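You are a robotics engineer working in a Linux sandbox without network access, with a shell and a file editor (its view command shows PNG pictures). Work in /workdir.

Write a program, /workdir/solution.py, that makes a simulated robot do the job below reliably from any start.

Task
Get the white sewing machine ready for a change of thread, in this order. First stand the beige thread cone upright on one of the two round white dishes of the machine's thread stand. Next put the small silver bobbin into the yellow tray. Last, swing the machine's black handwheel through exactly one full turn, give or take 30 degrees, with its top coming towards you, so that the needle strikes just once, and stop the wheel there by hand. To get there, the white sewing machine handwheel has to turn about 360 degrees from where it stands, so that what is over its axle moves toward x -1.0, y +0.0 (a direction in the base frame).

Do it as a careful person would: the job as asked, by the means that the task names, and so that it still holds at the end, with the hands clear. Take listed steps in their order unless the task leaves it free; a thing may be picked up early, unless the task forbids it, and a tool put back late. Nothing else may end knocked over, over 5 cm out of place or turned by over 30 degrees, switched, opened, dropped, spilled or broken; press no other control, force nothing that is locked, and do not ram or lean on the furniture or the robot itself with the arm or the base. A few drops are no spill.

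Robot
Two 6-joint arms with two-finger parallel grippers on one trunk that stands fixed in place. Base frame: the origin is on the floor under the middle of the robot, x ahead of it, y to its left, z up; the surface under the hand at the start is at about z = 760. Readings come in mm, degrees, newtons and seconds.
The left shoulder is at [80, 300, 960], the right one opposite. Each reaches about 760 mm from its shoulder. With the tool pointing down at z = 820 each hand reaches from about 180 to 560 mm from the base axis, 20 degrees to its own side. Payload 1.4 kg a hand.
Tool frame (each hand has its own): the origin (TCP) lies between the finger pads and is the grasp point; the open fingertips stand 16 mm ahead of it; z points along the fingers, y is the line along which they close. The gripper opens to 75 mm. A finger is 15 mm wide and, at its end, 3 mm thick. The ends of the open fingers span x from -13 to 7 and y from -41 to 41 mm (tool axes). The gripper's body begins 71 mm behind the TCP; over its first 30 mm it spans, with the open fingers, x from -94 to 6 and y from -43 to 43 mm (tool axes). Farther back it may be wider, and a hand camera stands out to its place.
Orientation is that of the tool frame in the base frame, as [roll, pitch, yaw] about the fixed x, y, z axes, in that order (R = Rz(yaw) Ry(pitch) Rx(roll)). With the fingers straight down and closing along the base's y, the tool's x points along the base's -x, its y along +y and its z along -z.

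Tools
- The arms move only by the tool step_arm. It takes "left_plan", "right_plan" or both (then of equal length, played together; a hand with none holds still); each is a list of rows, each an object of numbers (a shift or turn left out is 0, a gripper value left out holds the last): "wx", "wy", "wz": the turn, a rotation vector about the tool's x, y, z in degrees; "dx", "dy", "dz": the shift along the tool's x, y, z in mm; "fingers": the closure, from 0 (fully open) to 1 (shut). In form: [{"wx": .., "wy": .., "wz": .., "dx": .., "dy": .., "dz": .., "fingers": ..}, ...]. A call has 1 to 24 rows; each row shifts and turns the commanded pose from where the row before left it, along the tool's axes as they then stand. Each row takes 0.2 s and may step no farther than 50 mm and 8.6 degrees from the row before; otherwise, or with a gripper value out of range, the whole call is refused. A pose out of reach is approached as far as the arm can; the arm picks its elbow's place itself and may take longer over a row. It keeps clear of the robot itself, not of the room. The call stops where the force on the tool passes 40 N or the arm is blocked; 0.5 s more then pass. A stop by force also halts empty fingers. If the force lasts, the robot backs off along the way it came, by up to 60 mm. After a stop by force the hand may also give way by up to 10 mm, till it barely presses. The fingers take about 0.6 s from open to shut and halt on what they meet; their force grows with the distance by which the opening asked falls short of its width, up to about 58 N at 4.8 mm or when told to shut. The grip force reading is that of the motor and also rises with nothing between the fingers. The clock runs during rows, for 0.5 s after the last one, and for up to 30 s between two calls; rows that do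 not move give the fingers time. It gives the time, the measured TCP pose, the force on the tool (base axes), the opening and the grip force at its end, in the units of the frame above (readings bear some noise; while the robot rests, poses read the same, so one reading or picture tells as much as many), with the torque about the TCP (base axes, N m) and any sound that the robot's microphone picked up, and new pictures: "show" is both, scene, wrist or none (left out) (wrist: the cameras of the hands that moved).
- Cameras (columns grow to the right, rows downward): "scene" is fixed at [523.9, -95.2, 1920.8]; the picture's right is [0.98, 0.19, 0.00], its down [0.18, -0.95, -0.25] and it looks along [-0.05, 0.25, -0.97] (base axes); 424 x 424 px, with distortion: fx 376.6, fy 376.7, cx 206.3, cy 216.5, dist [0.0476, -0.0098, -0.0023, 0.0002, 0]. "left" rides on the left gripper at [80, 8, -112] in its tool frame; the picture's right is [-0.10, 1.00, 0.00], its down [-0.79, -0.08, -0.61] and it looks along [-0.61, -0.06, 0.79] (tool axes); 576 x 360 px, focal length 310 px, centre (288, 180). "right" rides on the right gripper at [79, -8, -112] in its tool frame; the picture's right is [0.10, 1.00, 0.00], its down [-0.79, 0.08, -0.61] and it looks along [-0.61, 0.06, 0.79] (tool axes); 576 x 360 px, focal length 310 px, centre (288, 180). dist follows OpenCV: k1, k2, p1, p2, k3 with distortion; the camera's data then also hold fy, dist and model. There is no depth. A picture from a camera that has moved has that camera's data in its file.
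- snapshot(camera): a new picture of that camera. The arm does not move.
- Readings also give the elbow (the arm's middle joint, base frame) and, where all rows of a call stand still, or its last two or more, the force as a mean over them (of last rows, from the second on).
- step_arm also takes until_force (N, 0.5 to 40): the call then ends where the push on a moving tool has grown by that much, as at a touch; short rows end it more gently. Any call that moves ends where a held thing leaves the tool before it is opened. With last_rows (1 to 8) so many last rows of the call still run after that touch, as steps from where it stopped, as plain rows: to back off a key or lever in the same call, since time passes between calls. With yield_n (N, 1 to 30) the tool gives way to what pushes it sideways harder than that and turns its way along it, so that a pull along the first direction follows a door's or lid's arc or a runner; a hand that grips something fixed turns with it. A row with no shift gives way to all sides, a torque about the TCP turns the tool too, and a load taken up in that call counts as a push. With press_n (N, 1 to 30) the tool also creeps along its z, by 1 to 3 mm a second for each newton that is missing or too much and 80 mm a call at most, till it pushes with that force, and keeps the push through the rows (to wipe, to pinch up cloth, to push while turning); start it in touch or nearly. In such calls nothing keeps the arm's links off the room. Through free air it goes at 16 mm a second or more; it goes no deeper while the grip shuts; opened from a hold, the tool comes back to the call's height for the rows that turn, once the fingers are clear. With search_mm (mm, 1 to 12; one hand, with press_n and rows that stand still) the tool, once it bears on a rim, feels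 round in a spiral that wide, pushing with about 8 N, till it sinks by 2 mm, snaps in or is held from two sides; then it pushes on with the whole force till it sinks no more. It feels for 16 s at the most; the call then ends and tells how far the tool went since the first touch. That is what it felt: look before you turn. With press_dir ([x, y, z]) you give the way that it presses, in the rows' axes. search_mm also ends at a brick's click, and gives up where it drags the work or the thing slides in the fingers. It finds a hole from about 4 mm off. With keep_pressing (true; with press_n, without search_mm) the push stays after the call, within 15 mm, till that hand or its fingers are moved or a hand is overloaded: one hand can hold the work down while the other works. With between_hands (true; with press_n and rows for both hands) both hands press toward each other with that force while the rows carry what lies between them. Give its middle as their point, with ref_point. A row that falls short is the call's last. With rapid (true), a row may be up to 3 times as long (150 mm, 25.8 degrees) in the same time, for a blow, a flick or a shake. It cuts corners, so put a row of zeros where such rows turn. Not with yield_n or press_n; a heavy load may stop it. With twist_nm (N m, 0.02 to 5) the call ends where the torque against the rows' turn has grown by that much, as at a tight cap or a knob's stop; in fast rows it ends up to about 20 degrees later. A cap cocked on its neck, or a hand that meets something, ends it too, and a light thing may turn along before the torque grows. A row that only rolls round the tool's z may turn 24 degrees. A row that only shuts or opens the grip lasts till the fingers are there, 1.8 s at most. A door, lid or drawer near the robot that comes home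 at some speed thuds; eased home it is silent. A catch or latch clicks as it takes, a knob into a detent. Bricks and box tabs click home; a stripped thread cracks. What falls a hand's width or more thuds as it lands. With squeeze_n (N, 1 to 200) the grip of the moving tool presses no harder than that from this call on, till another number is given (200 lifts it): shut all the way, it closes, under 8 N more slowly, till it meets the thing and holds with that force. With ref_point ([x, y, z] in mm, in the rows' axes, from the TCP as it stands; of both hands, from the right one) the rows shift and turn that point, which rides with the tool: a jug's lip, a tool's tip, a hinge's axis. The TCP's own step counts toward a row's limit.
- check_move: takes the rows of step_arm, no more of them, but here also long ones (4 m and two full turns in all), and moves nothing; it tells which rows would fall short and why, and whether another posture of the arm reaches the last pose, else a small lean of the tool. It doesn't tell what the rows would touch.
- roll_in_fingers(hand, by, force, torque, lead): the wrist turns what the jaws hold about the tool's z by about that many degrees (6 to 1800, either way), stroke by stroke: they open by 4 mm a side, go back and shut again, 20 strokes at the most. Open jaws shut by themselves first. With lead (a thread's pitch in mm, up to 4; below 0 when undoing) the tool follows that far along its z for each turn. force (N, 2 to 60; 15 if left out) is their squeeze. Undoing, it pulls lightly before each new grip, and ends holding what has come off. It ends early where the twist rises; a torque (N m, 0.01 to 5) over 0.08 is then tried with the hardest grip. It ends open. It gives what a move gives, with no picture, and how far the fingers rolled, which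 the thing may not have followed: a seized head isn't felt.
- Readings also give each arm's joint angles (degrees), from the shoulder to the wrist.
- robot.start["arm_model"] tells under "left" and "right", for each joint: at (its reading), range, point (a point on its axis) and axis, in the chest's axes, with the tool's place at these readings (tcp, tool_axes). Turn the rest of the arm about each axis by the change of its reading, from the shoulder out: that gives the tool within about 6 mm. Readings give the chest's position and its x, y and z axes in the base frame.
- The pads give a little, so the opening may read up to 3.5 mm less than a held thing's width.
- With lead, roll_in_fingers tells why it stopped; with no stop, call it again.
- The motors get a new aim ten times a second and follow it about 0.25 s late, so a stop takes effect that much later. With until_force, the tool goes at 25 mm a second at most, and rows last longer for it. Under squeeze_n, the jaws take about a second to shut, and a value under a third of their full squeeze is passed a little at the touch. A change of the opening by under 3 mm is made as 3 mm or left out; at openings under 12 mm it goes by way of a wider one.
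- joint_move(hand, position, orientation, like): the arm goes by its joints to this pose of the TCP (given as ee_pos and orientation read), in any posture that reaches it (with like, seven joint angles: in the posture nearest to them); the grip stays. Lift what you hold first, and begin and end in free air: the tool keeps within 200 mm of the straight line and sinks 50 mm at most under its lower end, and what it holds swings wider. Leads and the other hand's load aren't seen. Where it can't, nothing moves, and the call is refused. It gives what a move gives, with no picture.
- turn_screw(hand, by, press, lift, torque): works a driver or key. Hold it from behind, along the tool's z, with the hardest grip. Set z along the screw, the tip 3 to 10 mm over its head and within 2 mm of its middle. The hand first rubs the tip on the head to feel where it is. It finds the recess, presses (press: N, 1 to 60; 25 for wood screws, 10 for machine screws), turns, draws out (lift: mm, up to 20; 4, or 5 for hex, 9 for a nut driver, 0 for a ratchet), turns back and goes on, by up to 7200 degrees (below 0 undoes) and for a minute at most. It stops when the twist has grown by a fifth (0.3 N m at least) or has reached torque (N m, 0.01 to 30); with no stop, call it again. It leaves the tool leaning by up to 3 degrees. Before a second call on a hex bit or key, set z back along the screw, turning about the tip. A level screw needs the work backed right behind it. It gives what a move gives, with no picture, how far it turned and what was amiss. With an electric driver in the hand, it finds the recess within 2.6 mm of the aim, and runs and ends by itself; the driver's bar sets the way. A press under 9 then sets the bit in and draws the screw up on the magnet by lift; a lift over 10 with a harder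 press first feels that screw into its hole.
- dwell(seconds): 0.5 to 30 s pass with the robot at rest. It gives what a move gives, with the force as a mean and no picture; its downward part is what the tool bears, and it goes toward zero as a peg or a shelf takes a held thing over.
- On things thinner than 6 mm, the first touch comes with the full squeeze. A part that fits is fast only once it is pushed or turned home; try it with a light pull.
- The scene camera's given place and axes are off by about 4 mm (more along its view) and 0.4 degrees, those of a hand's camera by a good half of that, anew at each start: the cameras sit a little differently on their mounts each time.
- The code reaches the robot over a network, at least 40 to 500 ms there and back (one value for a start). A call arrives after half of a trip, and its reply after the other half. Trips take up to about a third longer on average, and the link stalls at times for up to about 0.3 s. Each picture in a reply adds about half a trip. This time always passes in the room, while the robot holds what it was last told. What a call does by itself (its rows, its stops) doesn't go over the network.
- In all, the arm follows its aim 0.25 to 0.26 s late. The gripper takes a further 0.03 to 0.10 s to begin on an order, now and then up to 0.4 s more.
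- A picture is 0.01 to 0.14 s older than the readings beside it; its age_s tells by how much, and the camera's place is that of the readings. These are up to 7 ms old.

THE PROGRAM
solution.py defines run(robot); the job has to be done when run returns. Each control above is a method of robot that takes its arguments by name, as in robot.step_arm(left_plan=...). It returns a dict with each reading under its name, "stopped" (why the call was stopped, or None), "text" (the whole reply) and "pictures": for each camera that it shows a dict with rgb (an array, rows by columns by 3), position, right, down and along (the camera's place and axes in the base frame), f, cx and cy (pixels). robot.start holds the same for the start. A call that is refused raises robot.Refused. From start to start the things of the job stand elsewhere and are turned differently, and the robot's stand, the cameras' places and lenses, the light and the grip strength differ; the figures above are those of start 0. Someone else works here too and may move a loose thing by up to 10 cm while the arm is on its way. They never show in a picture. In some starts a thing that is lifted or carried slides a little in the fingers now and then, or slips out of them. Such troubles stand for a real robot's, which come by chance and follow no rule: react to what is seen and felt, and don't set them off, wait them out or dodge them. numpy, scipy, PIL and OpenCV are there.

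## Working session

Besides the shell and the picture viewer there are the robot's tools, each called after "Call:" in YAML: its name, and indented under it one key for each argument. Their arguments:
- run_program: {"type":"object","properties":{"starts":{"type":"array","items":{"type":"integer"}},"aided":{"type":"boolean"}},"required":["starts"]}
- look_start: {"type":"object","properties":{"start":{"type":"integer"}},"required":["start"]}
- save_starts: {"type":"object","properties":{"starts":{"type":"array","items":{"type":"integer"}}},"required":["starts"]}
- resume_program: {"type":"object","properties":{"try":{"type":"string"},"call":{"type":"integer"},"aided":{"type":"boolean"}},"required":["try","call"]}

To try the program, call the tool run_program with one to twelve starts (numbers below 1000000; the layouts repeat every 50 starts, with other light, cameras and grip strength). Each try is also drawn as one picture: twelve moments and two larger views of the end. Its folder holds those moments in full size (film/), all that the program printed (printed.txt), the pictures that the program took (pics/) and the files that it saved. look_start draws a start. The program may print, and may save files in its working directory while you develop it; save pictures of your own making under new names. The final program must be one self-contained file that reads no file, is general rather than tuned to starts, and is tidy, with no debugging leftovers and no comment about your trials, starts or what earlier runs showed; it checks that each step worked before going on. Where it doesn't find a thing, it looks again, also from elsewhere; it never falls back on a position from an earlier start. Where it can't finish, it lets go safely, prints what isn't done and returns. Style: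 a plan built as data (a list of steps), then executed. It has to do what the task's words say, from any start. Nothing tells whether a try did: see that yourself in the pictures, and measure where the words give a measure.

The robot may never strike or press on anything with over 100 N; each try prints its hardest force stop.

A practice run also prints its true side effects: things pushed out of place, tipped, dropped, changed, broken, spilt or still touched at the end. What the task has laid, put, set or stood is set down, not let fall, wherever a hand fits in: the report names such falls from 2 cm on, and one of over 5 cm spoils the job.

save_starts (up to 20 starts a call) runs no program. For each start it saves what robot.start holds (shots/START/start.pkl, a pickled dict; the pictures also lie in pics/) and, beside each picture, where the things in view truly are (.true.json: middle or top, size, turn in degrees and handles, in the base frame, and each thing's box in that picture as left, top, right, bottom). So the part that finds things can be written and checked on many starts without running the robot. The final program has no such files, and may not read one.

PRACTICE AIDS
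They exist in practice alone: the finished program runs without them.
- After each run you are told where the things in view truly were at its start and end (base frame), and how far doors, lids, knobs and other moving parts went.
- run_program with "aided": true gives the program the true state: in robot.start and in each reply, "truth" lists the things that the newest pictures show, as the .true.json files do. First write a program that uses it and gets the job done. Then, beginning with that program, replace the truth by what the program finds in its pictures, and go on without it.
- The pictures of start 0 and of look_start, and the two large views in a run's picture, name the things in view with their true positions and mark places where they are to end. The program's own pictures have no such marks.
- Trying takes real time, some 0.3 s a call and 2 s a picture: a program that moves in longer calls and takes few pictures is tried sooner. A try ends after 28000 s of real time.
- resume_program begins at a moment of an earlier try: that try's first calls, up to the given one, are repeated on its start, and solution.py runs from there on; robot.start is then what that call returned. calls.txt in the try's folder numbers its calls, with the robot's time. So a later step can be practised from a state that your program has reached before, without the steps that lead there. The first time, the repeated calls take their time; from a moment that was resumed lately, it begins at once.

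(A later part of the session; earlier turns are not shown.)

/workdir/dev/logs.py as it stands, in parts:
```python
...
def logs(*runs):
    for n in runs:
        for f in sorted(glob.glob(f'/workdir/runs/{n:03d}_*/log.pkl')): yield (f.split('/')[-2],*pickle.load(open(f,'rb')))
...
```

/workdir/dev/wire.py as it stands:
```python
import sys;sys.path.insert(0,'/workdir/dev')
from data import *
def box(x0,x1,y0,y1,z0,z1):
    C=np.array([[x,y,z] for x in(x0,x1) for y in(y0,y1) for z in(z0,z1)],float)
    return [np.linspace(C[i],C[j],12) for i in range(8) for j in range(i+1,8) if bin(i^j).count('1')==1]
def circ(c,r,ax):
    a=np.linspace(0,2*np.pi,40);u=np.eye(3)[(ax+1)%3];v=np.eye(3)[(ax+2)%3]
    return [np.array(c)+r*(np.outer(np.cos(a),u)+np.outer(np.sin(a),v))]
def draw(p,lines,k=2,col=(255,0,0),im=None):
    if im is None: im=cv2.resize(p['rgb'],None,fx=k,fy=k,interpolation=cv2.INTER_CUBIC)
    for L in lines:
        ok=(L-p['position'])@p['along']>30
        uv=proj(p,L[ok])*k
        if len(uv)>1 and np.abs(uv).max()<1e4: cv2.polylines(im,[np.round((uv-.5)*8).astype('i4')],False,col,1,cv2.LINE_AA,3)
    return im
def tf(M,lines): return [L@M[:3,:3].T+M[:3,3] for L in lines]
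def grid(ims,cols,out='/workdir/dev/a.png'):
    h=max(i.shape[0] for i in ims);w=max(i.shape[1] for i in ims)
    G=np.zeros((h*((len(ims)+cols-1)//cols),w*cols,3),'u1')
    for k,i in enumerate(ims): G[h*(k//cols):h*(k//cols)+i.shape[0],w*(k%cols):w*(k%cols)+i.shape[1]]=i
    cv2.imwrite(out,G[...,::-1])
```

```bash
cd /workdir; ls src; wc -l src/*; cat src/j_*.py; ls runs | tail -5; cat runs/057_start1342/printed.txt
```

```text
a_arm.py
b_shapes.py
c_vision.py
d_find.py
e_room.py
f_motion.py
g_job.py
h_cone.py
i_bobbin.py
j_wheel.py
k_run.py
  202 src/a_arm.py
   61 src/b_shapes.py
  240 src/c_vision.py
  271 src/d_find.py
  111 src/e_room.py
  166 src/f_motion.py
  210 src/g_job.py
  203 src/h_cone.py
  178 src/i_bobbin.py
  129 src/j_wheel.py
   68 src/k_run.py
 1839 total


# ---------------------------------------------------------------- the handwheel
# The shut fingertips press on the wheel's face, a quarter turn from its white mark, and take it round like a crank.

FULL_TURN, CLOSE_ENOUGH = 360.0, 18.0
CRANK_RADIUS, CRANK_LEAD, CRANK_PRESS = 38.0, -90.0, 9.0
MOST_BEND = 12.5                         # how far the push may bend the arm's springy joints, in all
NAIL = np.array([-6.0, 3.0, FINGERTIP])  # the point of the fingertips that meets the wheel


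def crank_poses(wheel, slant, angles, gap, radius=CRANK_RADIUS):
    return wheel @ shift(spoke(np.asarray(angles, float), radius) - (0, gap, 0)) @ slant @ shift(-NAIL)


def nail_place(arm, wheel):
    """The angle, gap and radius at which the fingertips are before the wheel's face."""
    x, y, z = apply(inverse(wheel) @ arm.pose, [NAIL])[0]
    return np.degrees(np.arctan2(-x, z)), -y, np.hypot(x, z)


def choose_crank(job, wheel):
    """The hand, and its orientation in the wheel's frame, that go round most easily with reach to spare."""
    azimuths, dips = combinations(np.arange(45.0, 116.0, 5.0), np.arange(0.0, 31.0, 5.0))
    slants = aim(azimuths, dips)
    poses = np.stack([crank_poses(wheel, slants, angle, gap, radius) for angle in range(0, 360, 45)
                      for gap, radius in ((-12.0, CRANK_RADIUS + 14), (60.0, CRANK_RADIUS))], axis=1)
    options = []
    for hand in HANDS:
        ease = job.rig.room_now().ease(hand, poses, 0.0, touching=("wheel", "machine"))
        scores = np.minimum(ease, 0.7) - 0.01 * np.abs(azimuths - 90) - 0.012 * np.abs(dips - 9)
        options.append((scores.max(), hand, np.argmax(scores)))
    score, hand, best = max(options)
    job.note("crank", score=score, which=hand, az=azimuths[best], dip=dips[best])  # DEV
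    if score < -0.6:
        raise Trouble("neither arm reaches the wheel")
    return hand, slants[best]


def read_wheel(job, wheel, reach, leeway=180.0):
    """Look at the wheel and add up how far its mark has come. Gives the wheel's frame and whether the mark showed.

    A mark counts if, within the leeway, it has come no farther than the fingertips have.
    """
    view = job.rig.look(job.arm.hand)
    seen = sight_wheel(view, wheel, reach)
    mark = None if seen is None else find_mark(view, seen)
    odds = 0.0 if mark is None or job.mark is None else wrap(mark - job.mark - job.unseen / 2)
    marked = mark is not None and abs(odds) <= abs(job.unseen) / 2 + leeway
    if marked:
        job.mark, job.turned, job.unseen = mark, job.turned + job.unseen / 2 + odds, 0.0
    nail = apply(inverse(wheel) @ job.arm.pose, [NAIL])[0]  # DEV
    job.note("wheel", wheel=wheel, seen=seen, mark=mark, turned=job.turned, unseen=job.unseen, true=[x["now"] for x in job.rig.readings.get("truth", []) if "handwheel" in x["name"]], nail=[np.hypot(nail[0], nail[2]), np.degrees(np.arctan2(-nail[0], nail[2])) % 360, nail[1]])  # DEV
    return wheel if seen is None else seen, marked


def turn_left(job):
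    return FULL_TURN - job.turned - job.unseen


def face_wheel(job, wheel, slant):
    """Hold the hand before the wheel where its camera sees the mark, and give the wheel's frame."""
    for angle, gap in ((90.0, 70.0), (180.0, 70.0), (270.0, 70.0), (90.0, 40.0), (0.0, 90.0)):
        job.arm.travel(crank_poses(wheel, slant, angle, gap))
        job.arm.settle(4.0)
        wheel, marked = read_wheel(job, wheel, 36.0)
        if marked:
            return wheel
    raise Trouble("the wheel's mark does not show")


def stroke_wheel(job, wheel, slant, stroke, press, drive):
    """Take the wheel on from where the fingertips are; tells by how many degrees they followed."""
    arm = job.arm
    angle, gap, radius = nail_place(arm, wheel)
    if gap < -22 or not 12 < radius < WHEEL_RADIUS + 8:
        raise Trouble("the fingertips have slid from their place on the wheel")
    angles = angle + np.linspace(0, stroke, 6)
    pushes = ((0, press, 0) + spoke(angles + 90, np.sign(stroke) * drive)) @ wheel[:3, :3].T
    poses = crank_poses(wheel, slant, angles, gap, radius)
    path = solve_joints(arm.hand, poses, 12.0)
    bend = length(rotvec_of(inverse(poses) @ tool_pose(arm.hand, path + spring(arm.hand, path, pushes)))).max()
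    job.note("stroke", drive=drive, press=press, stroke=stroke, bend=bend)  # DEV
    try:
        arm.follow(path, 6.0, pushes * min(1.0, MOST_BEND / bend))
    finally:
        followed = wrap(nail_place(arm, wheel)[0] - angle)
        job.unseen += followed
    job.note("twist", moved=followed, twist=length(rotvec_of(inverse(arm.pose) @ arm.command)), off=length((arm.pose - arm.command)[:3, 3]))  # DEV
    return followed


def crank(job, wheel, slant):
    """Take the wheel round to the end of its turn, hold it still there and lift off.

    The drive grows where the fingertips fall short of a stroke, the press where the mark falls short of them.
    """
    arm, seat, way = job.arm, job.mark + CRANK_LEAD, np.sign(turn_left(job))
    press, drive = CRANK_PRESS, 2.3
    arm.slide(crank_poses(wheel, slant, seat, 20.0), 20.0)
    arm.settle()
    wheel = read_wheel(job, wheel, 12.0, 30.0)[0]
    arm.slide(crank_poses(wheel, slant, seat, -4.0))
    arm.rest(press * wheel[:3, 1])
    for _ in range(50):
        expected = turn_left(job)
        read_wheel(job, wheel @ shift([0, -nail_place(arm, wheel)[1], 0]), 9.0, 45.0)
        if way * turn_left(job) < 5:
            break
        press = np.clip(press + 0.08 * way * (turn_left(job) - expected), max(CRANK_PRESS, 1.6 * drive), 16.0)
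        stroke = way * np.clip(0.4 * way * turn_left(job), 7.0, 25.0)
        drive = np.clip(drive + 0.04 * way * (stroke - stroke_wheel(job, wheel, slant, stroke, press, drive)), 0.0, 9.0)
    arm.rest(press * wheel[:3, 1])
    arm.slide(arm.aimed, push=np.zeros(3))
    arm.slide(shift(-30 * wheel[:3, 1]) @ arm.aimed)


def turn_wheel(job):
    wheel = job.rig.machine @ shift(WHEEL_FACE)
    hand, slant = choose_crank(job, wheel)
    job.use(hand).fingers(0.0, 15.0)
    wheel = face_wheel(job, wheel, slant)
    if not wheel_has_turned(job):
        crank(job, wheel, slant)
        face_wheel(job, wheel, slant)


def wheel_has_turned(job):
    return job.unseen == 0 and abs(turn_left(job)) < CLOSE_ENOUGH
061_start366
061_start367
061_start374
061_start375
061_start4
turn the handwheel once: stopped in row 7 (right hand): the arm was blocked (hand on something outside); the commanded pose is now the measured one
turn the handwheel once: stopped in row 15 (right hand): the arm was blocked (hand on something outside); the commanded pose is now the measured one
Done.
```

```bash
cd /workdir; cat runs/057_start1342/calls.txt | tail -70 | cut -c1-260
```

```text
120 212.0 s snapshot
121 219.7 s step_arm
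122 220.8 s step_arm
123 221.1 s snapshot
124 223.0 s step_arm
125 229.8 s step_arm
126 230.9 s step_arm
127 232.0 s step_arm
128 232.3 s snapshot
129 233.8 s step_arm
130 235.2 s step_arm
131 235.4 s snapshot
132 237.0 s step_arm
133 238.3 s step_arm
134 239.4 s step_arm
135 239.7 s snapshot
136 242.4 s step_arm
137 243.4 s step_arm
138 243.6 s snapshot
139 246.3 s step_arm
140 249.0 s step_arm
141 249.3 s snapshot
142 253.7 s step_arm
143 254.6 s step_arm
144 258.9 s step_arm
145 259.1 s snapshot
146 267.0 s step_arm
147 268.9 s step_arm
148 269.2 s snapshot
149 271.0 s step_arm
150 278.0 s step_arm
151 279.1 s step_arm
152 280.2 s step_arm
153 281.4 s step_arm
154 281.6 s snapshot
155 283.1 s step_arm
156 284.5 s step_arm
157 284.7 s snapshot
158 286.4 s step_arm
159 287.5 s step_arm
160 288.7 s step_arm
161 288.9 s snapshot
162 291.3 s step_arm
163 292.4 s step_arm
164 293.4 s step_arm
165 293.6 s snapshot
166 296.3 s step_arm
167 299.0 s step_arm
168 299.2 s snapshot
169 303.5 s step_arm
170 303.8 s snapshot
171 307.5 s step_arm
172 307.7 s snapshot
173 311.6 s step_arm
174 311.9 s snapshot
175 315.2 s step_arm
176 315.4 s snapshot
177 317.3 s step_arm
178 317.5 s snapshot
179 319.2 s step_arm
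180 319.4 s snapshot
181 321.3 s step_arm
182 323.5 s step_arm
183 325.6 s step_arm
184 327.1 s step_arm
185 328.2 s step_arm
186 328.5 s snapshot
187 335.6 s step_arm
188 336.9 s step_arm
189 337.1 s snapshot
```

```bash
cd /workdir; python dev/build.py dev; cat src/f_motion.py src/k_run.py; cat dev/logs.py
```

```text
# ---------------------------------------------------------------- moving the arms

PARKED = np.array([0.0, -15.0, 105.0, 78.0, 90.0, 0.0])


class Arm:
    """One arm. Its joints are springy: it is told its `target` angles, plus a `trim`, plus what its `push` takes."""

    def __init__(self, rig, hand):
        self.rig, self.hand = rig, hand
        self.load = None    # balls round what the hand carries
        self.refuge = None  # the pose in free air from which it went to work
        self.restart()

    def restart(self):
        self.command, self.target, self.trim, self.push = self.pose, self.joints, np.zeros(6), np.zeros(3)

    def reading(self, name):
        return self.rig.readings[f"{self.hand}_{name}"]

    @property
    def joints(self):
        return np.array(self.reading("joint angles"))[[0, 1, 3, 4, 5, 6]]

    @property
    def pose(self):
        roll, pitch, yaw = self.reading("orientation")
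        return shift(self.reading("ee_pos")) @ turn(2, yaw) @ turn(1, pitch) @ turn(0, roll)

    @property
    def opening(self):
        return self.reading("opening")

    @property
    def aimed(self):
        return tool_pose(self.hand, self.target)

    def step(self, rows, **options):
        reply = self.rig.call("step_arm", **{f"{self.hand}_plan": rows}, **options)
        if reply["stopped"] or "out of reach" in reply["text"]:
            self.restart()
            raise Trouble(reply["stopped"] or f"the {self.hand} arm fell short")

    def play(self, commands, pace):
        """Go through commanded joint angles, starting and ending softly so that the arm does not swing.

        A row takes the tool or the elbow about `pace` mm at the most.
        """
        commands = np.clip(commands, JOINT_LIMITS[0] + (1, 1, 16, 1, 1, 1), JOINT_LIMITS[1] - 1)
        commands = np.vstack([solve_joints(self.hand, self.command, np.inf), commands])
        poses = np.concatenate([self.command[None], tool_pose(self.hand, commands)])
        hops = inverse(poses[:-1]) @ poses[1:]
        swings = np.abs(np.diff(commands[:, :3], axis=0, prepend=commands[:1, :3])) @ (4.0, 5.0, 2.0)
        run = np.cumsum(np.max([length(hops[:, :3, 3]), 6.0 * length(rotvec_of(hops)), swings], axis=0) + 1e-6)
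        marks = run[-1] * np.sin(np.linspace(0, np.pi / 2, int(1.6 * run[-1] / pace) + 2)[1:]) ** 2
        poses = tool_pose(self.hand, np.column_stack([np.interp(marks, run, column) for column in commands.T]))
        for first in range(0, len(poses), 24):
            batch = poses[first:first + 24]
            hops = inverse(np.concatenate([self.command[None], batch[:-1]])) @ batch
            self.step([dict(zip(("dx", "dy", "dz", "wx", "wy", "wz"), map(float, row)))
                       for row in np.hstack([hops[:, :3, 3], rotvec_of(hops)])])
            self.command = batch[-1]

    def follow(self, path, pace, push=None):
        """Go along a path of joint angles while the push changes evenly, or as given for each point."""
        if not (joint_room(path) > -8).all():
            raise Trouble(f"the {self.hand} arm cannot reach")
        pushes = push if np.ndim(push) == 2 else np.linspace(self.push, self.push if push is None else push, len(path))
        self.target, self.push = path[-1], pushes[-1]
        self.play(path + self.trim + spring(self.hand, path, pushes), pace)

    def travel(self, pose):
        """Go to a pose by a way that keeps clear of everything."""
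        goal = solve_joints(self.hand, pose)
        if joint_room(goal) < -4:
            raise Trouble(f"the {self.hand} arm cannot reach")
        path = self.rig.room_now().route(self.hand, self.target, goal, self.opening, self.load)
        self.trim, self.refuge = np.zeros(6), None
        self.follow(path, 40.0 if self.load is None else 30.0)
        self.refuge = pose

    def slide(self, pose, pace=12.0, push=None):
        """Go to a pose in a straight line."""
        self.follow(solve_joints(self.hand, blend(self.aimed, pose, np.linspace(0, 1, 12)), 12.0), pace, push)

    def settle(self, tolerance=2.0):
        """Make up for friction and sag till the tool is where it is meant to be."""
        for _ in range(4):
            miss = inverse(self.aimed) @ self.pose
            if length(miss[:3, 3]) < tolerance and length(rotvec_of(miss)) < 2.0:
                return
            self.trim = np.clip(self.trim + 0.8 * (self.target - self.joints), -5.0, 5.0)
            self.follow(self.target[None], 8.0)

    def lower_to_touch(self, depth):
        """Lower the tool bit by bit till more than friction holds it up; tells whether it did, within the depth."""
        heights, lag = [self.pose[2, 3]], 5.0 + vertical_slack(self.hand, self.target)
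        for _ in range(int(3 * depth / lag) + 6):
            self.slide(shift(-lag / 3 * UP) @ self.aimed)
            heights.append(self.pose[2, 3])
            resting = len(heights) > 2 and heights[-3] - heights[-1] < lag / 6
            if resting and heights[-1] > tool_pose(self.hand, self.target + self.trim)[2, 3] + lag:
                return True
        return False

    def rest(self, push=(0.0, 0.0, 0.0)):
        """Aim at where the tool is, so that it bears nothing and does not spring away on letting go."""
        self.trim, self.push = np.zeros(6), np.array(push, float)
        self.follow(self.joints[None], 10.0)

    def fingers(self, opening, squeeze=200.0):
        self.step([{"fingers": float(np.clip(1.0 - opening / WIDEST, 0, 1))}], squeeze_n=squeeze)

    def rise(self, height):
        """Lift the tool straight toward a height, as far as there is reach and room."""
        if self.aimed[2, 3] < height:
            poses = blend(self.aimed, backed(self.aimed, 0.0, height - self.aimed[2, 3]), np.linspace(0, 1, 12))
            ease = self.rig.room_now().ease(self.hand, poses[:, None], self.opening, ignoring=("cone",))
            self.slide(poses[np.cumprod(ease >= min(ease[0], 0.3)).sum() - 1], 25.0)

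    def park(self):
        """Fold the arm up where it hides least of the table from the scene camera."""
        view = self.rig.overview
        options = PARKED - np.outer((10, 35, 60, 85), np.eye(6)[0])
        pixels = view.project(table_spots(self.rig.machine, 30.0))
        hidden = [sample(view.ball_mask(*arm_balls(self.hand, joints, WIDEST)).astype(np.float32), pixels).sum()
                  for joints in options]
        best = options[np.argmin(hidden + 2.0 * np.arange(len(options)))]
        if np.abs(best - self.target).max() > 1:
            self.travel(tool_pose(self.hand, best))


class Rig:
    """The robot: its arms, its cameras, its newest readings and the room round it."""

    def __init__(self, robot):
        self.robot, self.readings = robot, robot.start
        self.arms = {hand: Arm(self, hand) for hand in HANDS}
        self.camera_fixes = {camera: np.eye(4) for camera in ("scene", *HANDS)}
        self.machine = self.room = self.overview = None

    def call(self, control, **arguments):
        try:
            reply = getattr(self.robot, control)(**arguments)
        except self.robot.Refused as refusal:
            raise Trouble(f"the robot refused: {refusal}") from refusal
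        self.readings = {**self.readings, **reply}
        return reply

    def room_now(self):
        for hand, arm in self.arms.items():
            self.room.put_balls(hand, *np.array_split(np.column_stack(arm_balls(hand, arm.joints, arm.opening)), 8))
        return self.room

    def look(self, camera):
        """A new picture in which whatever the robot itself hides is marked as covered."""
        view = View(self.call("snapshot", camera=camera)["pictures"][camera])
        view.pose = view.pose @ self.camera_fixes[camera]
        for hand, arm in self.arms.items():
            if hand == camera:
                view.covered |= view.shape_mask([apply(arm.pose, shape) for shape in gripper_shapes(arm.opening)], 8)
            elif camera == "scene":
                view.covered |= view.ball_mask(*arm_balls(hand, arm.joints, arm.opening))
        return view


# ---------------------------------------------------------------- the plan

Step = namedtuple("Step", "name actions is_done tries")

PLAN = [Step("find the sewing machine", (locate_machine,), lambda job: job.rig.room is not None, 3),
        Step("pick up the thread cone", (let_go, take_cone), lambda job: holds_cone_well(job) or cone_stands_on_dish(job), 10),
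        Step("stand the cone on a dish", (stand_cone, survey), cone_stands_on_dish, 7),
        Step("pick up the bobbin", (take_bobbin,), lambda job: job.held == "bobbin" or job.bobbin_laid, 14),
        Step("lay the bobbin in the tray", (lay_bobbin, survey), lambda job: job.bobbin_laid, 6),
        Step("turn the handwheel once", (turn_wheel, survey), wheel_has_turned, 8)]


def back_off(job):
    """After trouble, take the hand back into free air and look at the table again.

    A cone that may have slid, or may drag on the table, is put down to be taken afresh.
    Over one that has slipped out, the fingers open first, so that they do not hook its tip.
    """
    arm, had = job.arm, job.held
    if arm is None:
        return
    arm.rest()
    if had:
        job.rig.call("dwell", seconds=1.5)
    if had and arm.opening < 6:
        job.give_up(None)
    if job.held == "cone" and (barely_lifted(job) or not holds_cone_well(job)):
        let_go(job)
    elif not job.held and (had == "cone" or 6 < arm.opening < 50):
        arm.fingers(WIDEST)
    if arm.refuge is not None:
        arm.slide(arm.refuge)
    glance(job)
    survey(job)


def attempt(job, name, *actions):
    try:
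        for action in actions:
            action(job)
    except (Trouble, ValueError) as trouble:
        job.note("TROUBLE", name=name, what=str(trouble))  # DEV
        __import__("traceback").print_exc() if isinstance(trouble, ValueError) else None  # DEV
        print(f"{name}: {trouble}")
        return False
    return True


def steps_left(job):
    """The plan from its first step whose result does not hold."""
    return next((PLAN[number:] for number, step in enumerate(PLAN) if not step.is_done(job)), [])


def run(robot):
    job, tries = Job(robot), Counter()
    while left := steps_left(job):
        step = left[0]
        tries[step.name] += 1
        if tries[step.name] > step.tries:
            break
        if not attempt(job, step.name, *step.actions):
            attempt(job, "back off", back_off)
    if job.rig.room is not None:
        attempt(job, "let go", let_go)
        attempt(job, "take the hands away", park_arms)
    print("Not done: " + "; ".join(step.name for step in left if not step.is_done(job)) if left else "Done.")
import sys,glob,pickle;sys.path[:0]=['/workdir/dev']
from wire import *
import S
from S import *
np.set_printoptions(precision=1,suppress=True,linewidth=170)
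def logs(*runs):
    for n in runs:
        for f in sorted(glob.glob(f'/workdir/runs/{n:03d}_*/log.pkl')): yield (f.split('/')[-2],*pickle.load(open(f,'rb')))
def tool(r,h):
    ro,pi,ya=r[h+'_orientation'];return shift(r[h+'_ee_pos'])@turn(2,ya)@turn(1,pi)@turn(0,ro)
def joints(r,h): return np.array(r[h+'_joint angles'])[[0,1,3,4,5,6]]
def view_at(log,i,cam,fix=None):
    while cam not in (log[i][2].get('pictures') or {}): i-=1
    r={}
    for k in range(i+1): r.update(log[k][2])
    v=View(log[i][2]['pictures'][cam])
    if fix is not None: v.pose=v.pose@fix
    for h in HANDS:
        if h==cam: v.covered|=v.shape_mask([apply(tool(r,h),x) for x in gripper_shapes(r[h+'_opening'])],8)
        elif cam=='scene': v.covered|=v.ball_mask(*arm_balls(h,joints(r,h),r[h+'_opening']))
    return v,r
def overlay(v,items,k=1,col=(255,0,0)):
    im=cv2.resize(v.rgb.astype('u1'),None,fx=k,fy=k,interpolation=cv2.INTER_CUBIC)
    for parts,pose in items:
        if pose is None: continue
        for x,y in (v.project(apply(pose,silhouette(v,parts,pose)[0]))+.5)*k-.5:
            if 0<=x<im.shape[1]-1 and 0<=y<im.shape[0]-1: im[int(round(y)),int(round(x))]=col
    return im
def truth(r,name): return [x for x in r.get('truth',[]) if x['name']==name]
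def show(v):
    if v is None or isinstance(v,(str,bool,np.bool_)): return str(v)
    if np.shape(v)==(4,4): v=v[:3,3]
    v=np.asarray(v,float)
    return ('%.2f'%v if abs(v)<2 else '%.1f'%v) if v.ndim==0 else '['+' '.join(show(x) for x in v)+']'
def story(log,notes,only=None):
    for i,tag,kw in notes:
        if only and not any(tag.startswith(o) for o in only): continue
        print(i,'%.0fs'%log[i][2].get('time',-1),tag,*[f'{k}={show(v)}' for k,v in kw.items() if k not in('hand','fixes','M')])
if __name__=='__main__':
    for name,log,notes in logs(*[int(a) for a in sys.argv[1:] if a.isdigit()]):
        print('==',name);story(log,notes,[a for a in sys.argv[1:] if not a.isdigit()])
```

Call:
run_program:
  starts: [1342,1142]
  aided: true

```text
start 1342: the program ran to its end; ended at 286 s after 167 calls; force stops 0; side effects: none; picture: runs/062_start1342/film.png
truly, at the start (base frame, mm): thread cone middle [568.0, 187.0, 853.0], turned 109.0 degrees; white sewing machine thread stand top [765.0, 80.0, 966.0], turned -90.0 degrees; bobbin middle [380.0, 166.0, 785.0], turned -50.0 degrees; finished tray top [327.0, 414.0, 783.0], turned 79.0 degrees; white sewing machine handwheel middle [535.0, 251.0, 1005.0], turned to -0.0 degrees (shut 0.0, open 360.0); oil can middle [500.0, -300.0, 853.0], turned 130.0 degrees; thread cone middle [380.0, -170.0, 845.0], turned 177.0 degrees; parts tray middle [327.0, 414.0, 789.0], turned 79.0 degrees; white sewing machine reverse lever middle [457.0, 348.0, 855.0], turned to 0.0 degrees (shut 0.0, open 30.0); white sewing machine stitch dial middle [465.0, 335.0, 930.0], turned to 90.0 degrees (shut 0.0, open 180.0); notepad middle [420.0, -440.0, 764.0], turned 100.0 degrees; seam tape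 roll middle [550.0, -180.0, 766.0], turned 90.0 degrees; white sewing machine table power switch middle [275.0, 170.0, 685.0], turned to 0.0 degrees (shut 0.0, open 90.0); thread cone middle [680.0, -320.0, 833.0], turned -179.0 degrees; thread cone middle [700.0, -200.0, 833.0], turned 27.0 degrees; white sewing machine bobbin cover middle [535.0, 553.0, 799.0], slid to 0.0 (shut 0.0, open 70.0)
truly, at the end (base frame, mm): thread cone middle [759.0, 171.0, 1039.0], turned 60.0 degrees; white sewing machine thread stand top [765.0, 80.0, 966.0], turned -90.0 degrees; bobbin middle [322.0, 411.0, 789.0], turned -17.0 degrees; finished tray top [328.0, 411.0, 783.0], turned 79.0 degrees; white sewing machine handwheel middle [535.0, 251.0, 1005.0], turned to 359.0 degrees (shut 0.0, open 360.0); thread cone middle [380.0, -170.0, 845.0], turned 177.0 degrees; oil can middle [500.0, -300.0, 853.0], turned 130.0 degrees; parts tray middle [328.0, 411.0, 789.0], turned 79.0 degrees; notepad middle [420.0, -440.0, 764.0], turned 100.0 degrees; white sewing machine stitch dial middle [465.0, 335.0, 930.0], turned to 90.0 degrees (shut 0.0, open 180.0); white sewing machine reverse lever middle [457.0, 348.0, 855.0], turned to 0.0 degrees (shut 0.0, open 30.0); seam tape roll middle [550.0, -180.0, 766.0], turned 90.0 degrees; white sewing machine foot lifter middle [496.0, 715.0, 912.0], turned to -0.0 degrees (shut 0.0, open 60.0)
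truly, parts that move: white sewing machine handwheel turns from 0 (shut) to 360 (open) degrees: -0 at the start, -0 to 359 on the way, 359 at the end; white sewing machine reverse lever turns from 0 (shut) to 30 (open) degrees: 0 at the start, 0 to 0 on the way, 0 at the end; white sewing machine stitch dial turns from 0 (shut) to 180 (open) degrees: 90 at the start, 90 to 90 on the way, 90 at the end; white sewing machine table power switch turns from 0 (shut) to 90 (open) degrees: 0 at the start, 0 to 0 on the way, 0 at the end; white sewing machine bobbin cover slides from 0 (shut) to 70 (open) mm: 0 at the start, 0 to 0 on the way, 0 at the end; white sewing machine foot lifter turns from 0 (shut) to 60 (open) degrees: -0 at the start, -0 to -0 on the way, -0 at the end; white sewing machine presser foot slides from 0 (shut) to 18 (open) mm: -0 at the start, -0 to -0 on the way, -0 at the end
turn the handwheel once: stopped in row 9 (right hand): the arm was blocked (hand on something outside); the commanded pose is now the measured one
Done.

start 1142: the program ran to its end; ended at 304 s after 181 calls; force stops 0; side effects: none; picture: runs/062_start1142/film.png
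truly, at the start (base frame, mm): thread cone middle [568.0, 187.0, 853.0], turned 109.0 degrees; white sewing machine thread stand top [765.0, 80.0, 966.0], turned -90.0 degrees; bobbin middle [380.0, 166.0, 785.0], turned -50.0 degrees; finished tray top [327.0, 414.0, 783.0], turned 79.0 degrees; white sewing machine handwheel middle [535.0, 251.0, 1005.0], turned to -0.0 degrees (shut 0.0, open 360.0); oil can middle [500.0, -300.0, 853.0], turned 130.0 degrees; thread cone middle [380.0, -170.0, 845.0], turned 177.0 degrees; parts tray middle [327.0, 414.0, 789.0], turned 79.0 degrees; white sewing machine reverse lever middle [457.0, 348.0, 855.0], turned to 0.0 degrees (shut 0.0, open 30.0); white sewing machine stitch dial middle [465.0, 335.0, 930.0], turned to 90.0 degrees (shut 0.0, open 180.0); notepad middle [420.0, -440.0, 764.0], turned 100.0 degrees; seam tape roll middle [550.0, -180.0, 766.0], turned 90.0 degrees; white sewing machine table power switch middle [275.0, 170.0, 685.0], turned to 0.0 degrees (shut 0.0, open 90.0); thread cone middle [680.0, -320.0, 833.0], turned -179.0 degrees; thread cone middle [700.0, -200.0, 833.0], turned 27.0 degrees; white sewing machine bobbin cover middle [535.0, 553.0, 799.0], slid to 0.0 (shut 0.0, open 70.0)
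truly, at the end (base frame, mm): thread cone middle [751.0, 164.0, 1039.0], turned 100.0 degrees; white sewing machine thread stand top [765.0, 80.0, 966.0], turned -90.0 degrees; bobbin middle [337.0, 415.0, 789.0], turned -144.0 degrees; finished tray top [340.0, 412.0, 783.0], turned 79.0 degrees; white sewing machine handwheel middle [535.0, 251.0, 1005.0], turned to 365.6 degrees (shut 0.0, open 360.0); parts tray middle [340.0, 412.0, 789.0], turned 79.0 degrees; white sewing machine stitch dial middle [465.0, 335.0, 930.0], turned to 90.0 degrees (shut 0.0, open 180.0); thread cone middle [380.0, -170.0, 845.0], turned 177.0 degrees; white sewing machine reverse lever middle [457.0, 348.0, 855.0], turned to 0.0 degrees (shut 0.0, open 30.0); oil can middle [500.0, -300.0, 853.0], turned 130.0 degrees; notepad middle [420.0, -440.0, 764.0], turned 100.0 degrees; white sewing machine bobbin cover middle [535.0, 553.0, 799.0], slid to 0.0 (shut 0.0, open 70.0); seam tape roll middle [550.0, -180.0, 766.0], turned 90.0 degrees; white sewing machine table power switch middle [275.0, 170.0, 685.0], turned to 0.0 degrees (shut 0.0, open 90.0)
truly, parts that move: white sewing machine handwheel turns from 0 (shut) to 360 (open) degrees: -0 at the start, -0 to 365.6 on the way, 365.6 at the end; white sewing machine reverse lever turns from 0 (shut) to 30 (open) degrees: 0 at the start, 0 to 0 on the way, 0 at the end; white sewing machine stitch dial turns from 0 (shut) to 180 (open) degrees: 90 at the start, 90 to 90 on the way, 90 at the end; white sewing machine table power switch turns from 0 (shut) to 90 (open) degrees: 0 at the start, 0 to 0 on the way, 0 at the end; white sewing machine bobbin cover slides from 0 (shut) to 70 (open) mm: 0 at the start, 0 to 0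 on the way, 0 at the end; white sewing machine presser foot slides from 0 (shut) to 18 (open) mm: -0 at the start, -0 to -0 on the way, -0 at the end
stand the cone on a dish: stopped in row 9 (left hand): the held thing left the tool; the commanded pose is now the measured one
pick up the bobbin: the bobbin is not where it seemed to be
Done.
```

```bash
cd /workdir/dev; python logs.py 62 crank wheel stroke twist TROUBLE | cut -c1-230 | sed -n '/1342/,$p'; python logs.py 62 | sed -n '1,40p' | cut -c1-260
```

```text
== 062_start1342
90 -1s crank score=0.35 which=right az=60.0 dip=5.0
94 -1s wheel wheel=[535.7 236.4 1005.0] seen=[527.9 247.9 1025.9] mark=189.0 turned=0.00 unseen=0.00 true=[-0.00] nail=[36.7 90.5 -73.2]
97 -1s wheel wheel=[527.9 247.9 1025.9] seen=[530.7 246.2 1027.5] mark=189.0 turned=0.00 unseen=0.00 true=[-0.00] nail=[37.1 99.1 -20.7]
100 -1s wheel wheel=[530.7 244.0 1027.5] seen=[528.7 250.9 1028.9] mark=190.0 turned=1.00 unseen=0.00 true=[0.10] nail=[41.6 95.7 0.00]
100 -1s stroke drive=2.3 press=9.0 stroke=25.0 bend=7.6
101 175s twist moved=24.3 twist=5.8 off=38.4
102 -1s wheel wheel=[530.7 243.6 1027.5] seen=[520.1 245.6 1023.4] mark=221.0 turned=32.0 unseen=0.00 true=[25.6] nail=[45.6 120.0 0.00]
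102 -1s stroke drive=2.3 press=9.0 stroke=25.0 bend=6.2
103 178s twist moved=22.3 twist=5.5 off=33.0
104 -1s wheel wheel=[530.7 243.1 1027.5] seen=[521.5 247.0 1022.9] mark=248.0 turned=59.0 unseen=0.00 true=[52.5] nail=[47.8 142.3 0.00]
104 -1s stroke drive=2.4 press=9.0 stroke=25.0 bend=5.3
105 181s twist moved=23.7 twist=5.8 off=34.2
106 -1s wheel wheel=[530.7 242.9 1027.5] seen=[523.9 249.5 1021.7] mark=None turned=59.0 unseen=23.7 true=[81.4] nail=[48.4 166.0 0.00]
106 -1s stroke drive=2.5 press=9.0 stroke=25.0 bend=6.7
107 185s twist moved=22.8 twist=6.9 off=41.4
108 -1s wheel wheel=[530.7 242.5 1027.5] seen=[524.8 250.7 1019.9] mark=None turned=59.0 unseen=46.5 true=[108.3] nail=[47.4 188.8 0.00]
108 -1s stroke drive=2.6 press=9.0 stroke=25.0 bend=8.4
109 188s twist moved=28.2 twist=8.4 off=50.1
110 -1s wheel wheel=[530.7 242.2 1027.5] seen=None mark=None turned=59.0 unseen=74.7 true=[140.2] nail=[42.9 217.0 0.00]
110 -1s stroke drive=2.4 press=9.0 stroke=25.0 bend=10.0
111 191s twist moved=41.2 twist=9.5 off=55.5
112 -1s wheel wheel=[530.7 242.4 1027.5] seen=None mark=None turned=59.0 unseen=115.9 true=[181.7] nail=[36.1 258.2 0.00]
112 -1s stroke drive=1.80 press=9.0 stroke=25.0 bend=10.4
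113 193s twist moved=21.8 twist=10.6 off=67.2
114 -1s wheel wheel=[530.7 243.3 1027.5] seen=[528.6 247.8 1022.5] mark=22.0 turned=193.0 unseen=0.00 true=[199.8] nail=[33.5 280.0 0.00]
114 -1s stroke drive=1.93 press=9.3 stroke=25.0 bend=11.1
115 196s twist moved=6.7 twist=11.0 off=78.5
116 -1s wheel wheel=[530.7 243.9 1027.5] seen=[527.9 248.4 1024.0] mark=26.0 turned=197.0 unseen=0.00 true=[203.5] nail=[32.4 286.7 0.00]
116 -1s stroke drive=2.7 press=9.5 stroke=25.0 bend=12.4
117 199s TROUBLE name=turn the handwheel once what=stopped in row 9 (right hand): the arm was blocked (hand on something outside); the commanded pose is now the measured one
124 -1s crank score=0.35 which=right az=60.0 dip=5.0
130 -1s wheel wheel=[535.7 236.4 1005.0] seen=[528.8 246.9 1026.2] mark=None turned=197.0 unseen=0.17 true=[215.9] nail=[38.0 85.1 -69.5]
134 -1s wheel wheel=[528.8 246.9 1026.2] seen=[528.7 243.7 1018.8] mark=None turned=197.0 unseen=0.17 true=[215.9] nail=[37.7 178.8 -68.6]
138 -1s wheel wheel=[528.7 243.7 1018.8] seen=[532.2 242.5 1020.1] mark=40.0 turned=211.0 unseen=0.00 true=[215.9] nail=[36.8 268.9 -69.3]
141 -1s wheel wheel=[532.2 242.5 1020.1] seen=[532.7 244.8 1020.9] mark=39.0 turned=210.0 unseen=0.00 true=[215.9] nail=[37.7 307.7 -20.5]
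144 -1s wheel wheel=[532.7 244.1 1020.9] seen=[529.6 248.1 1022.1] mark=32.0 turned=203.0 unseen=0.00 true=[210.1] nail=[39.6 304.2 0.00]
144 -1s stroke drive=2.3 press=9.6 stroke=25.0 bend=11.9
145 252s twist moved=24.0 twist=10.1 off=77.1
146 -1s wheel wheel=[532.7 245.1 1020.9] seen=[528.5 249.4 1024.1] mark=54.0 turned=225.0 unseen=0.00 true=[231.7] nail=[43.1 328.2 0.00]
146 -1s stroke drive=2.3 press=9.7 stroke=25.0 bend=12.0
147 255s twist moved=26.4 twist=9.9 off=74.1
148 -1s wheel wheel=[532.7 245.5 1020.9] seen=[529.3 250.8 1025.0] mark=89.0 turned=260.0 unseen=0.00 true=[264.6] nail=[47.7 354.6 0.00]
148 -1s stroke drive=2.3 press=9.0 stroke=25.0 bend=11.0
149 259s twist moved=23.6 twist=9.2 off=67.4
150 -1s wheel wheel=[532.7 245.5 1020.9] seen=[529.7 251.1 1025.9] mark=122.0 turned=293.0 unseen=0.00 true=[296.3] nail=[50.0 18.2 0.00]
150 -1s stroke drive=2.3 press=9.0 stroke=25.0 bend=10.6
151 263s twist moved=26.1 twist=8.2 off=62.3
152 -1s wheel wheel=[532.7 245.7 1020.9] seen=[529.6 251.6 1027.3] mark=158.0 turned=329.0 unseen=0.00 true=[328.8] nail=[50.0 44.3 0.00]
152 -1s stroke drive=2.3 press=9.0 stroke=12.4 bend=9.9
153 265s twist moved=11.3 twist=7.8 off=60.8
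154 -1s wheel wheel=[532.7 245.5 1020.9] seen=[529.2 251.8 1028.2] mark=171.0 turned=342.0 unseen=0.00 true=[340.9] nail=[49.9 55.7 0.00]
154 -1s stroke drive=2.3 press=9.0 stroke=7.2 bend=9.6
155 266s twist moved=6.6 twist=7.5 off=58.8
156 -1s wheel wheel=[532.7 245.4 1020.9] seen=[529.0 251.7 1028.2] mark=178.0 turned=349.0 unseen=0.00 true=[348.3] nail=[50.8 62.2 0.00]
156 -1s stroke drive=2.4 press=9.0 stroke=7.0 bend=9.3
157 268s twist moved=7.1 twist=7.1 off=57.1
158 -1s wheel wheel=[532.7 245.8 1020.9] seen=[528.8 251.9 1028.2] mark=186.0 turned=357.0 unseen=0.00 true=[356.0] nail=[50.8 69.4 0.00]
164 -1s wheel wheel=[532.2 242.5 1020.1] seen=[532.3 244.9 1028.2] mark=187.0 turned=358.0 unseen=0.00 true=[359.0] nail=[39.1 90.2 -68.8]
== 062_start1142
1 -1s bobbin leads scores=[0.82 0.32 0.31 0.30 0.29] best=[375.3 164.3 780.0]
1 -1s stock cone=[563.7 184.2 780.0] tray=[322.4 413.3 780.6] bobbin=[375.3 164.3 780.0]
4 -1s bobbin leads scores=[0.81 0.34 0.33 0.32 0.32] best=[375.4 164.3 780.0]
4 -1s stock cone=[563.7 184.1 780.0] tray=[322.6 413.1 781.0] bobbin=[375.4 164.3 780.0]
4 -1s cone grip best=1.00 which=left up=1.00
10 -1s cone seen leaning=2.0 cone=[563.7 184.1 780.0] seen=[571.1 196.3 784.2] lean=[-0.43 -0.03]
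14 -1s cone seen leaning=4.0 cone=[571.1 196.3 784.2] seen=[576.3 194.2 783.9] lean=[-0.72 0.93]
19 -1s cone seen leaning=2.0 cone=[576.3 194.2 783.9] seen=[576.3 191.0 782.5] lean=[-0.07 1.25]
23 -1s cone gripped cone=[576.3 191.0 782.5] seen=[575.3 189.8 782.1] opening=42.3
27 -1s cone held cone=[568.2 184.2 809.0] seen=[568.0 183.5 809.3] opening=42.3 foot=[-0.12 -0.27 -0.71] turn=[-0.81 0.40 -0.32]
27 -1s placing place=[752.9 169.9 1076.7] ease=0.38 tilt=[-4.9 0.91] drift=[12.6 8.4 2.5]
28 49s TROUBLE name=stand the cone on a dish what=stopped in row 9 (left hand): the held thing left the tool; the commanded pose is now the measured one
32 -1s bobbin leads scores=[0.67 0.33 0.30 0.30 0.28] best=[374.5 164.3 780.0]
32 -1s stock cone=[557.6 130.5 780.0] tray=[322.6 413.2 780.9] bobbin=[374.5 164.3 780.0]
35 -1s bobbin leads scores=[0.81 0.32 0.31 0.30 0.30] best=[375.5 164.3 780.0]
35 -1s stock cone=[557.7 129.9 780.0] tray=[322.6 413.1 781.0] bobbin=[375.5 164.3 780.0]
35 -1s cone grip best=1.01 which=left up=1.00
41 -1s cone seen leaning=2.0 cone=[557.7 129.9 780.0] seen=[563.7 133.6 775.5] lean=[0.60 1.86]
44 -1s cone seen leaning=4.0 cone=[563.7 133.6 775.5] seen=[562.3 132.9 774.8] lean=[1.99 2.2]
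47 -1s cone seen leaning=2.0 cone=[562.3 132.9 774.8] seen=[564.1 132.1 777.0] lean=[2.7 2.4]
50 -1s cone gripped cone=[564.1 132.1 777.0] seen=[563.1 131.5 778.3] opening=42.8
54 -1s cone held cone=[555.7 131.7 809.8] seen=[556.2 131.5 810.3] opening=42.8 foot=[-0.63 -0.21 0.31] turn=[-1.92 0.19 -0.47]
54 -1s placing place=[750.1 167.9 1069.6] ease=0.38 tilt=[-2.7 3.7] drift=[9.5 5.1 -3.2]
59 -1s cone held cone=[737.8 162.3 1000.0] seen=[737.1 162.2 999.8] opening=42.8 foot=[0.40 -0.07 -0.64] turn=[-0.80 0.48 -0.10]
64 109s down miss=[3.4 0.52 4.2] opening=42.8
69 -1s cone left cone=[759.9 162.8 967.3] seen=[748.7 160.0 962.0] lean=[3.3 2.6]
72 -1s bobbin leads scores=[0.82 0.31 0.31 0.30 0.30] best=[375.4 164.5 780.0]
72 -1s stock cone=[747.6 161.3 966.0] tray=[322.5 413.1 780.9] bobbin=[375.4 164.5 780.0]
72 -1s bobbin grip best=0.70 choice=left -20.0 80.0
75 -1s bobbin seen guess=[375.4 164.5 780.0] seen=[375.1 170.3 780.6] scores=[0.77] reach=45.0 doubt=16.0
78 -1s bobbin seen guess=[375.1 170.3 780.6] seen=[356.7 181.1 782.7] scores=[0.14] reach=18.0 doubt=12.0
78 -1s TROUBLE name=pick up the bobbin what=the bobbin is not where it seemed to be
81 -1s bobbin leads scores=[0.45 0.33 0.31 0.31 0.30] best=[426.3 207.3 780.0]
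81 -1s stock cone=[747.5 161.5 966.0] tray=[322.7 413.1 781.1] bobbin=[426.3 207.3 780.0]
83 -1s bobbin leads scores=[0.81 0.33 0.32 0.31 0.30] best=[425.8 205.7 780.0]
83 -1s stock cone=[747.8 161.2 966.0] tray=[322.5 413.0 781.0] bobbin=[425.8 205.7 780.0]
83 -1s bobbin grip best=0.47 choice=left 70.0 60.0
86 -1s bobbin seen guess=[425.8 205.7 780.0] seen=[434.3 225.1 772.1] scores=[0.84] reach=45.0 doubt=16.0
89 -1s bobbin seen guess=[434.3 225.1 772.1] seen=[437.6 225.2 772.1] scores=[0.79] reach=18.0 doubt=12.0
```

View /workdir/runs/062_start1342/film.png

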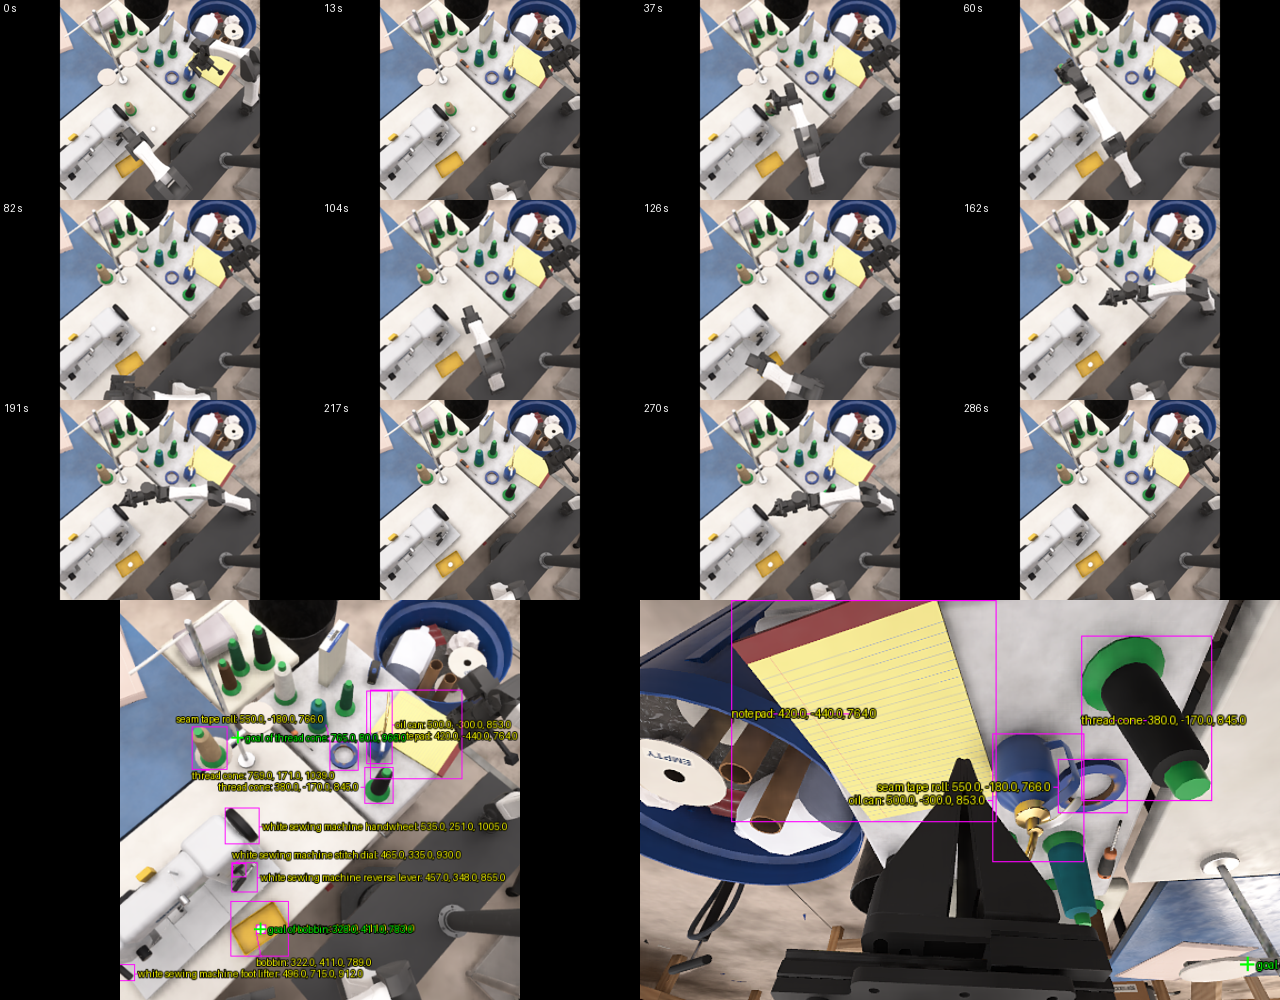

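```bash
cd /workdir/dev; cat > t_off.py <<'E'
from logs import *
import re
rows=[]
for name,log,notes in logs(*range(30,63)):
    tw=[(i,kw) for i,tag,kw in notes if tag=='twist']
    st=[(i,kw) for i,tag,kw in notes if tag=='stroke']
    bl=[i for i,tag,kw in notes if tag=='TROUBLE' and 'blocked' in kw['what'] and 'wheel' in kw['name']]
    if tw and 'off' in tw[0][1]:
        rows.append((max(k['off'] for i,k in tw),max(k['twist'] for i,k in tw),max(k.get('bend',0) for i,k in st),name,len(bl)))
rows.sort()
for r in rows[-25:]: print('%.0f %.1f %.1f %s %d'%r)
print(len(rows),[r for r in rows[:-25] if r[4]])
E
python t_off.py
```

```text
51 7.7 8.8 033_start255 0
52 9.6 8.8 048_start1217 0
53 8.5 9.3 033_start257 0
53 9.1 10.1 032_start240 0
55 8.2 9.0 032_start243 0
55 8.4 9.6 032_start239 0
55 8.7 9.8 033_start252 0
56 8.8 10.2 033_start251 0
56 9.6 10.3 032_start206 0
57 8.7 9.7 033_start259 0
58 12.9 14.8 032_start200 0
59 8.8 9.7 033_start260 0
61 8.4 10.4 033_start254 0
68 10.3 12.0 032_start245 0
74 10.3 11.7 032_start241 1
79 11.0 12.4 062_start1342 1
83 11.0 12.9 062_start1142 0
84 11.9 12.3 039_start1042 0
85 11.9 12.8 032_start203 0
19 []
```

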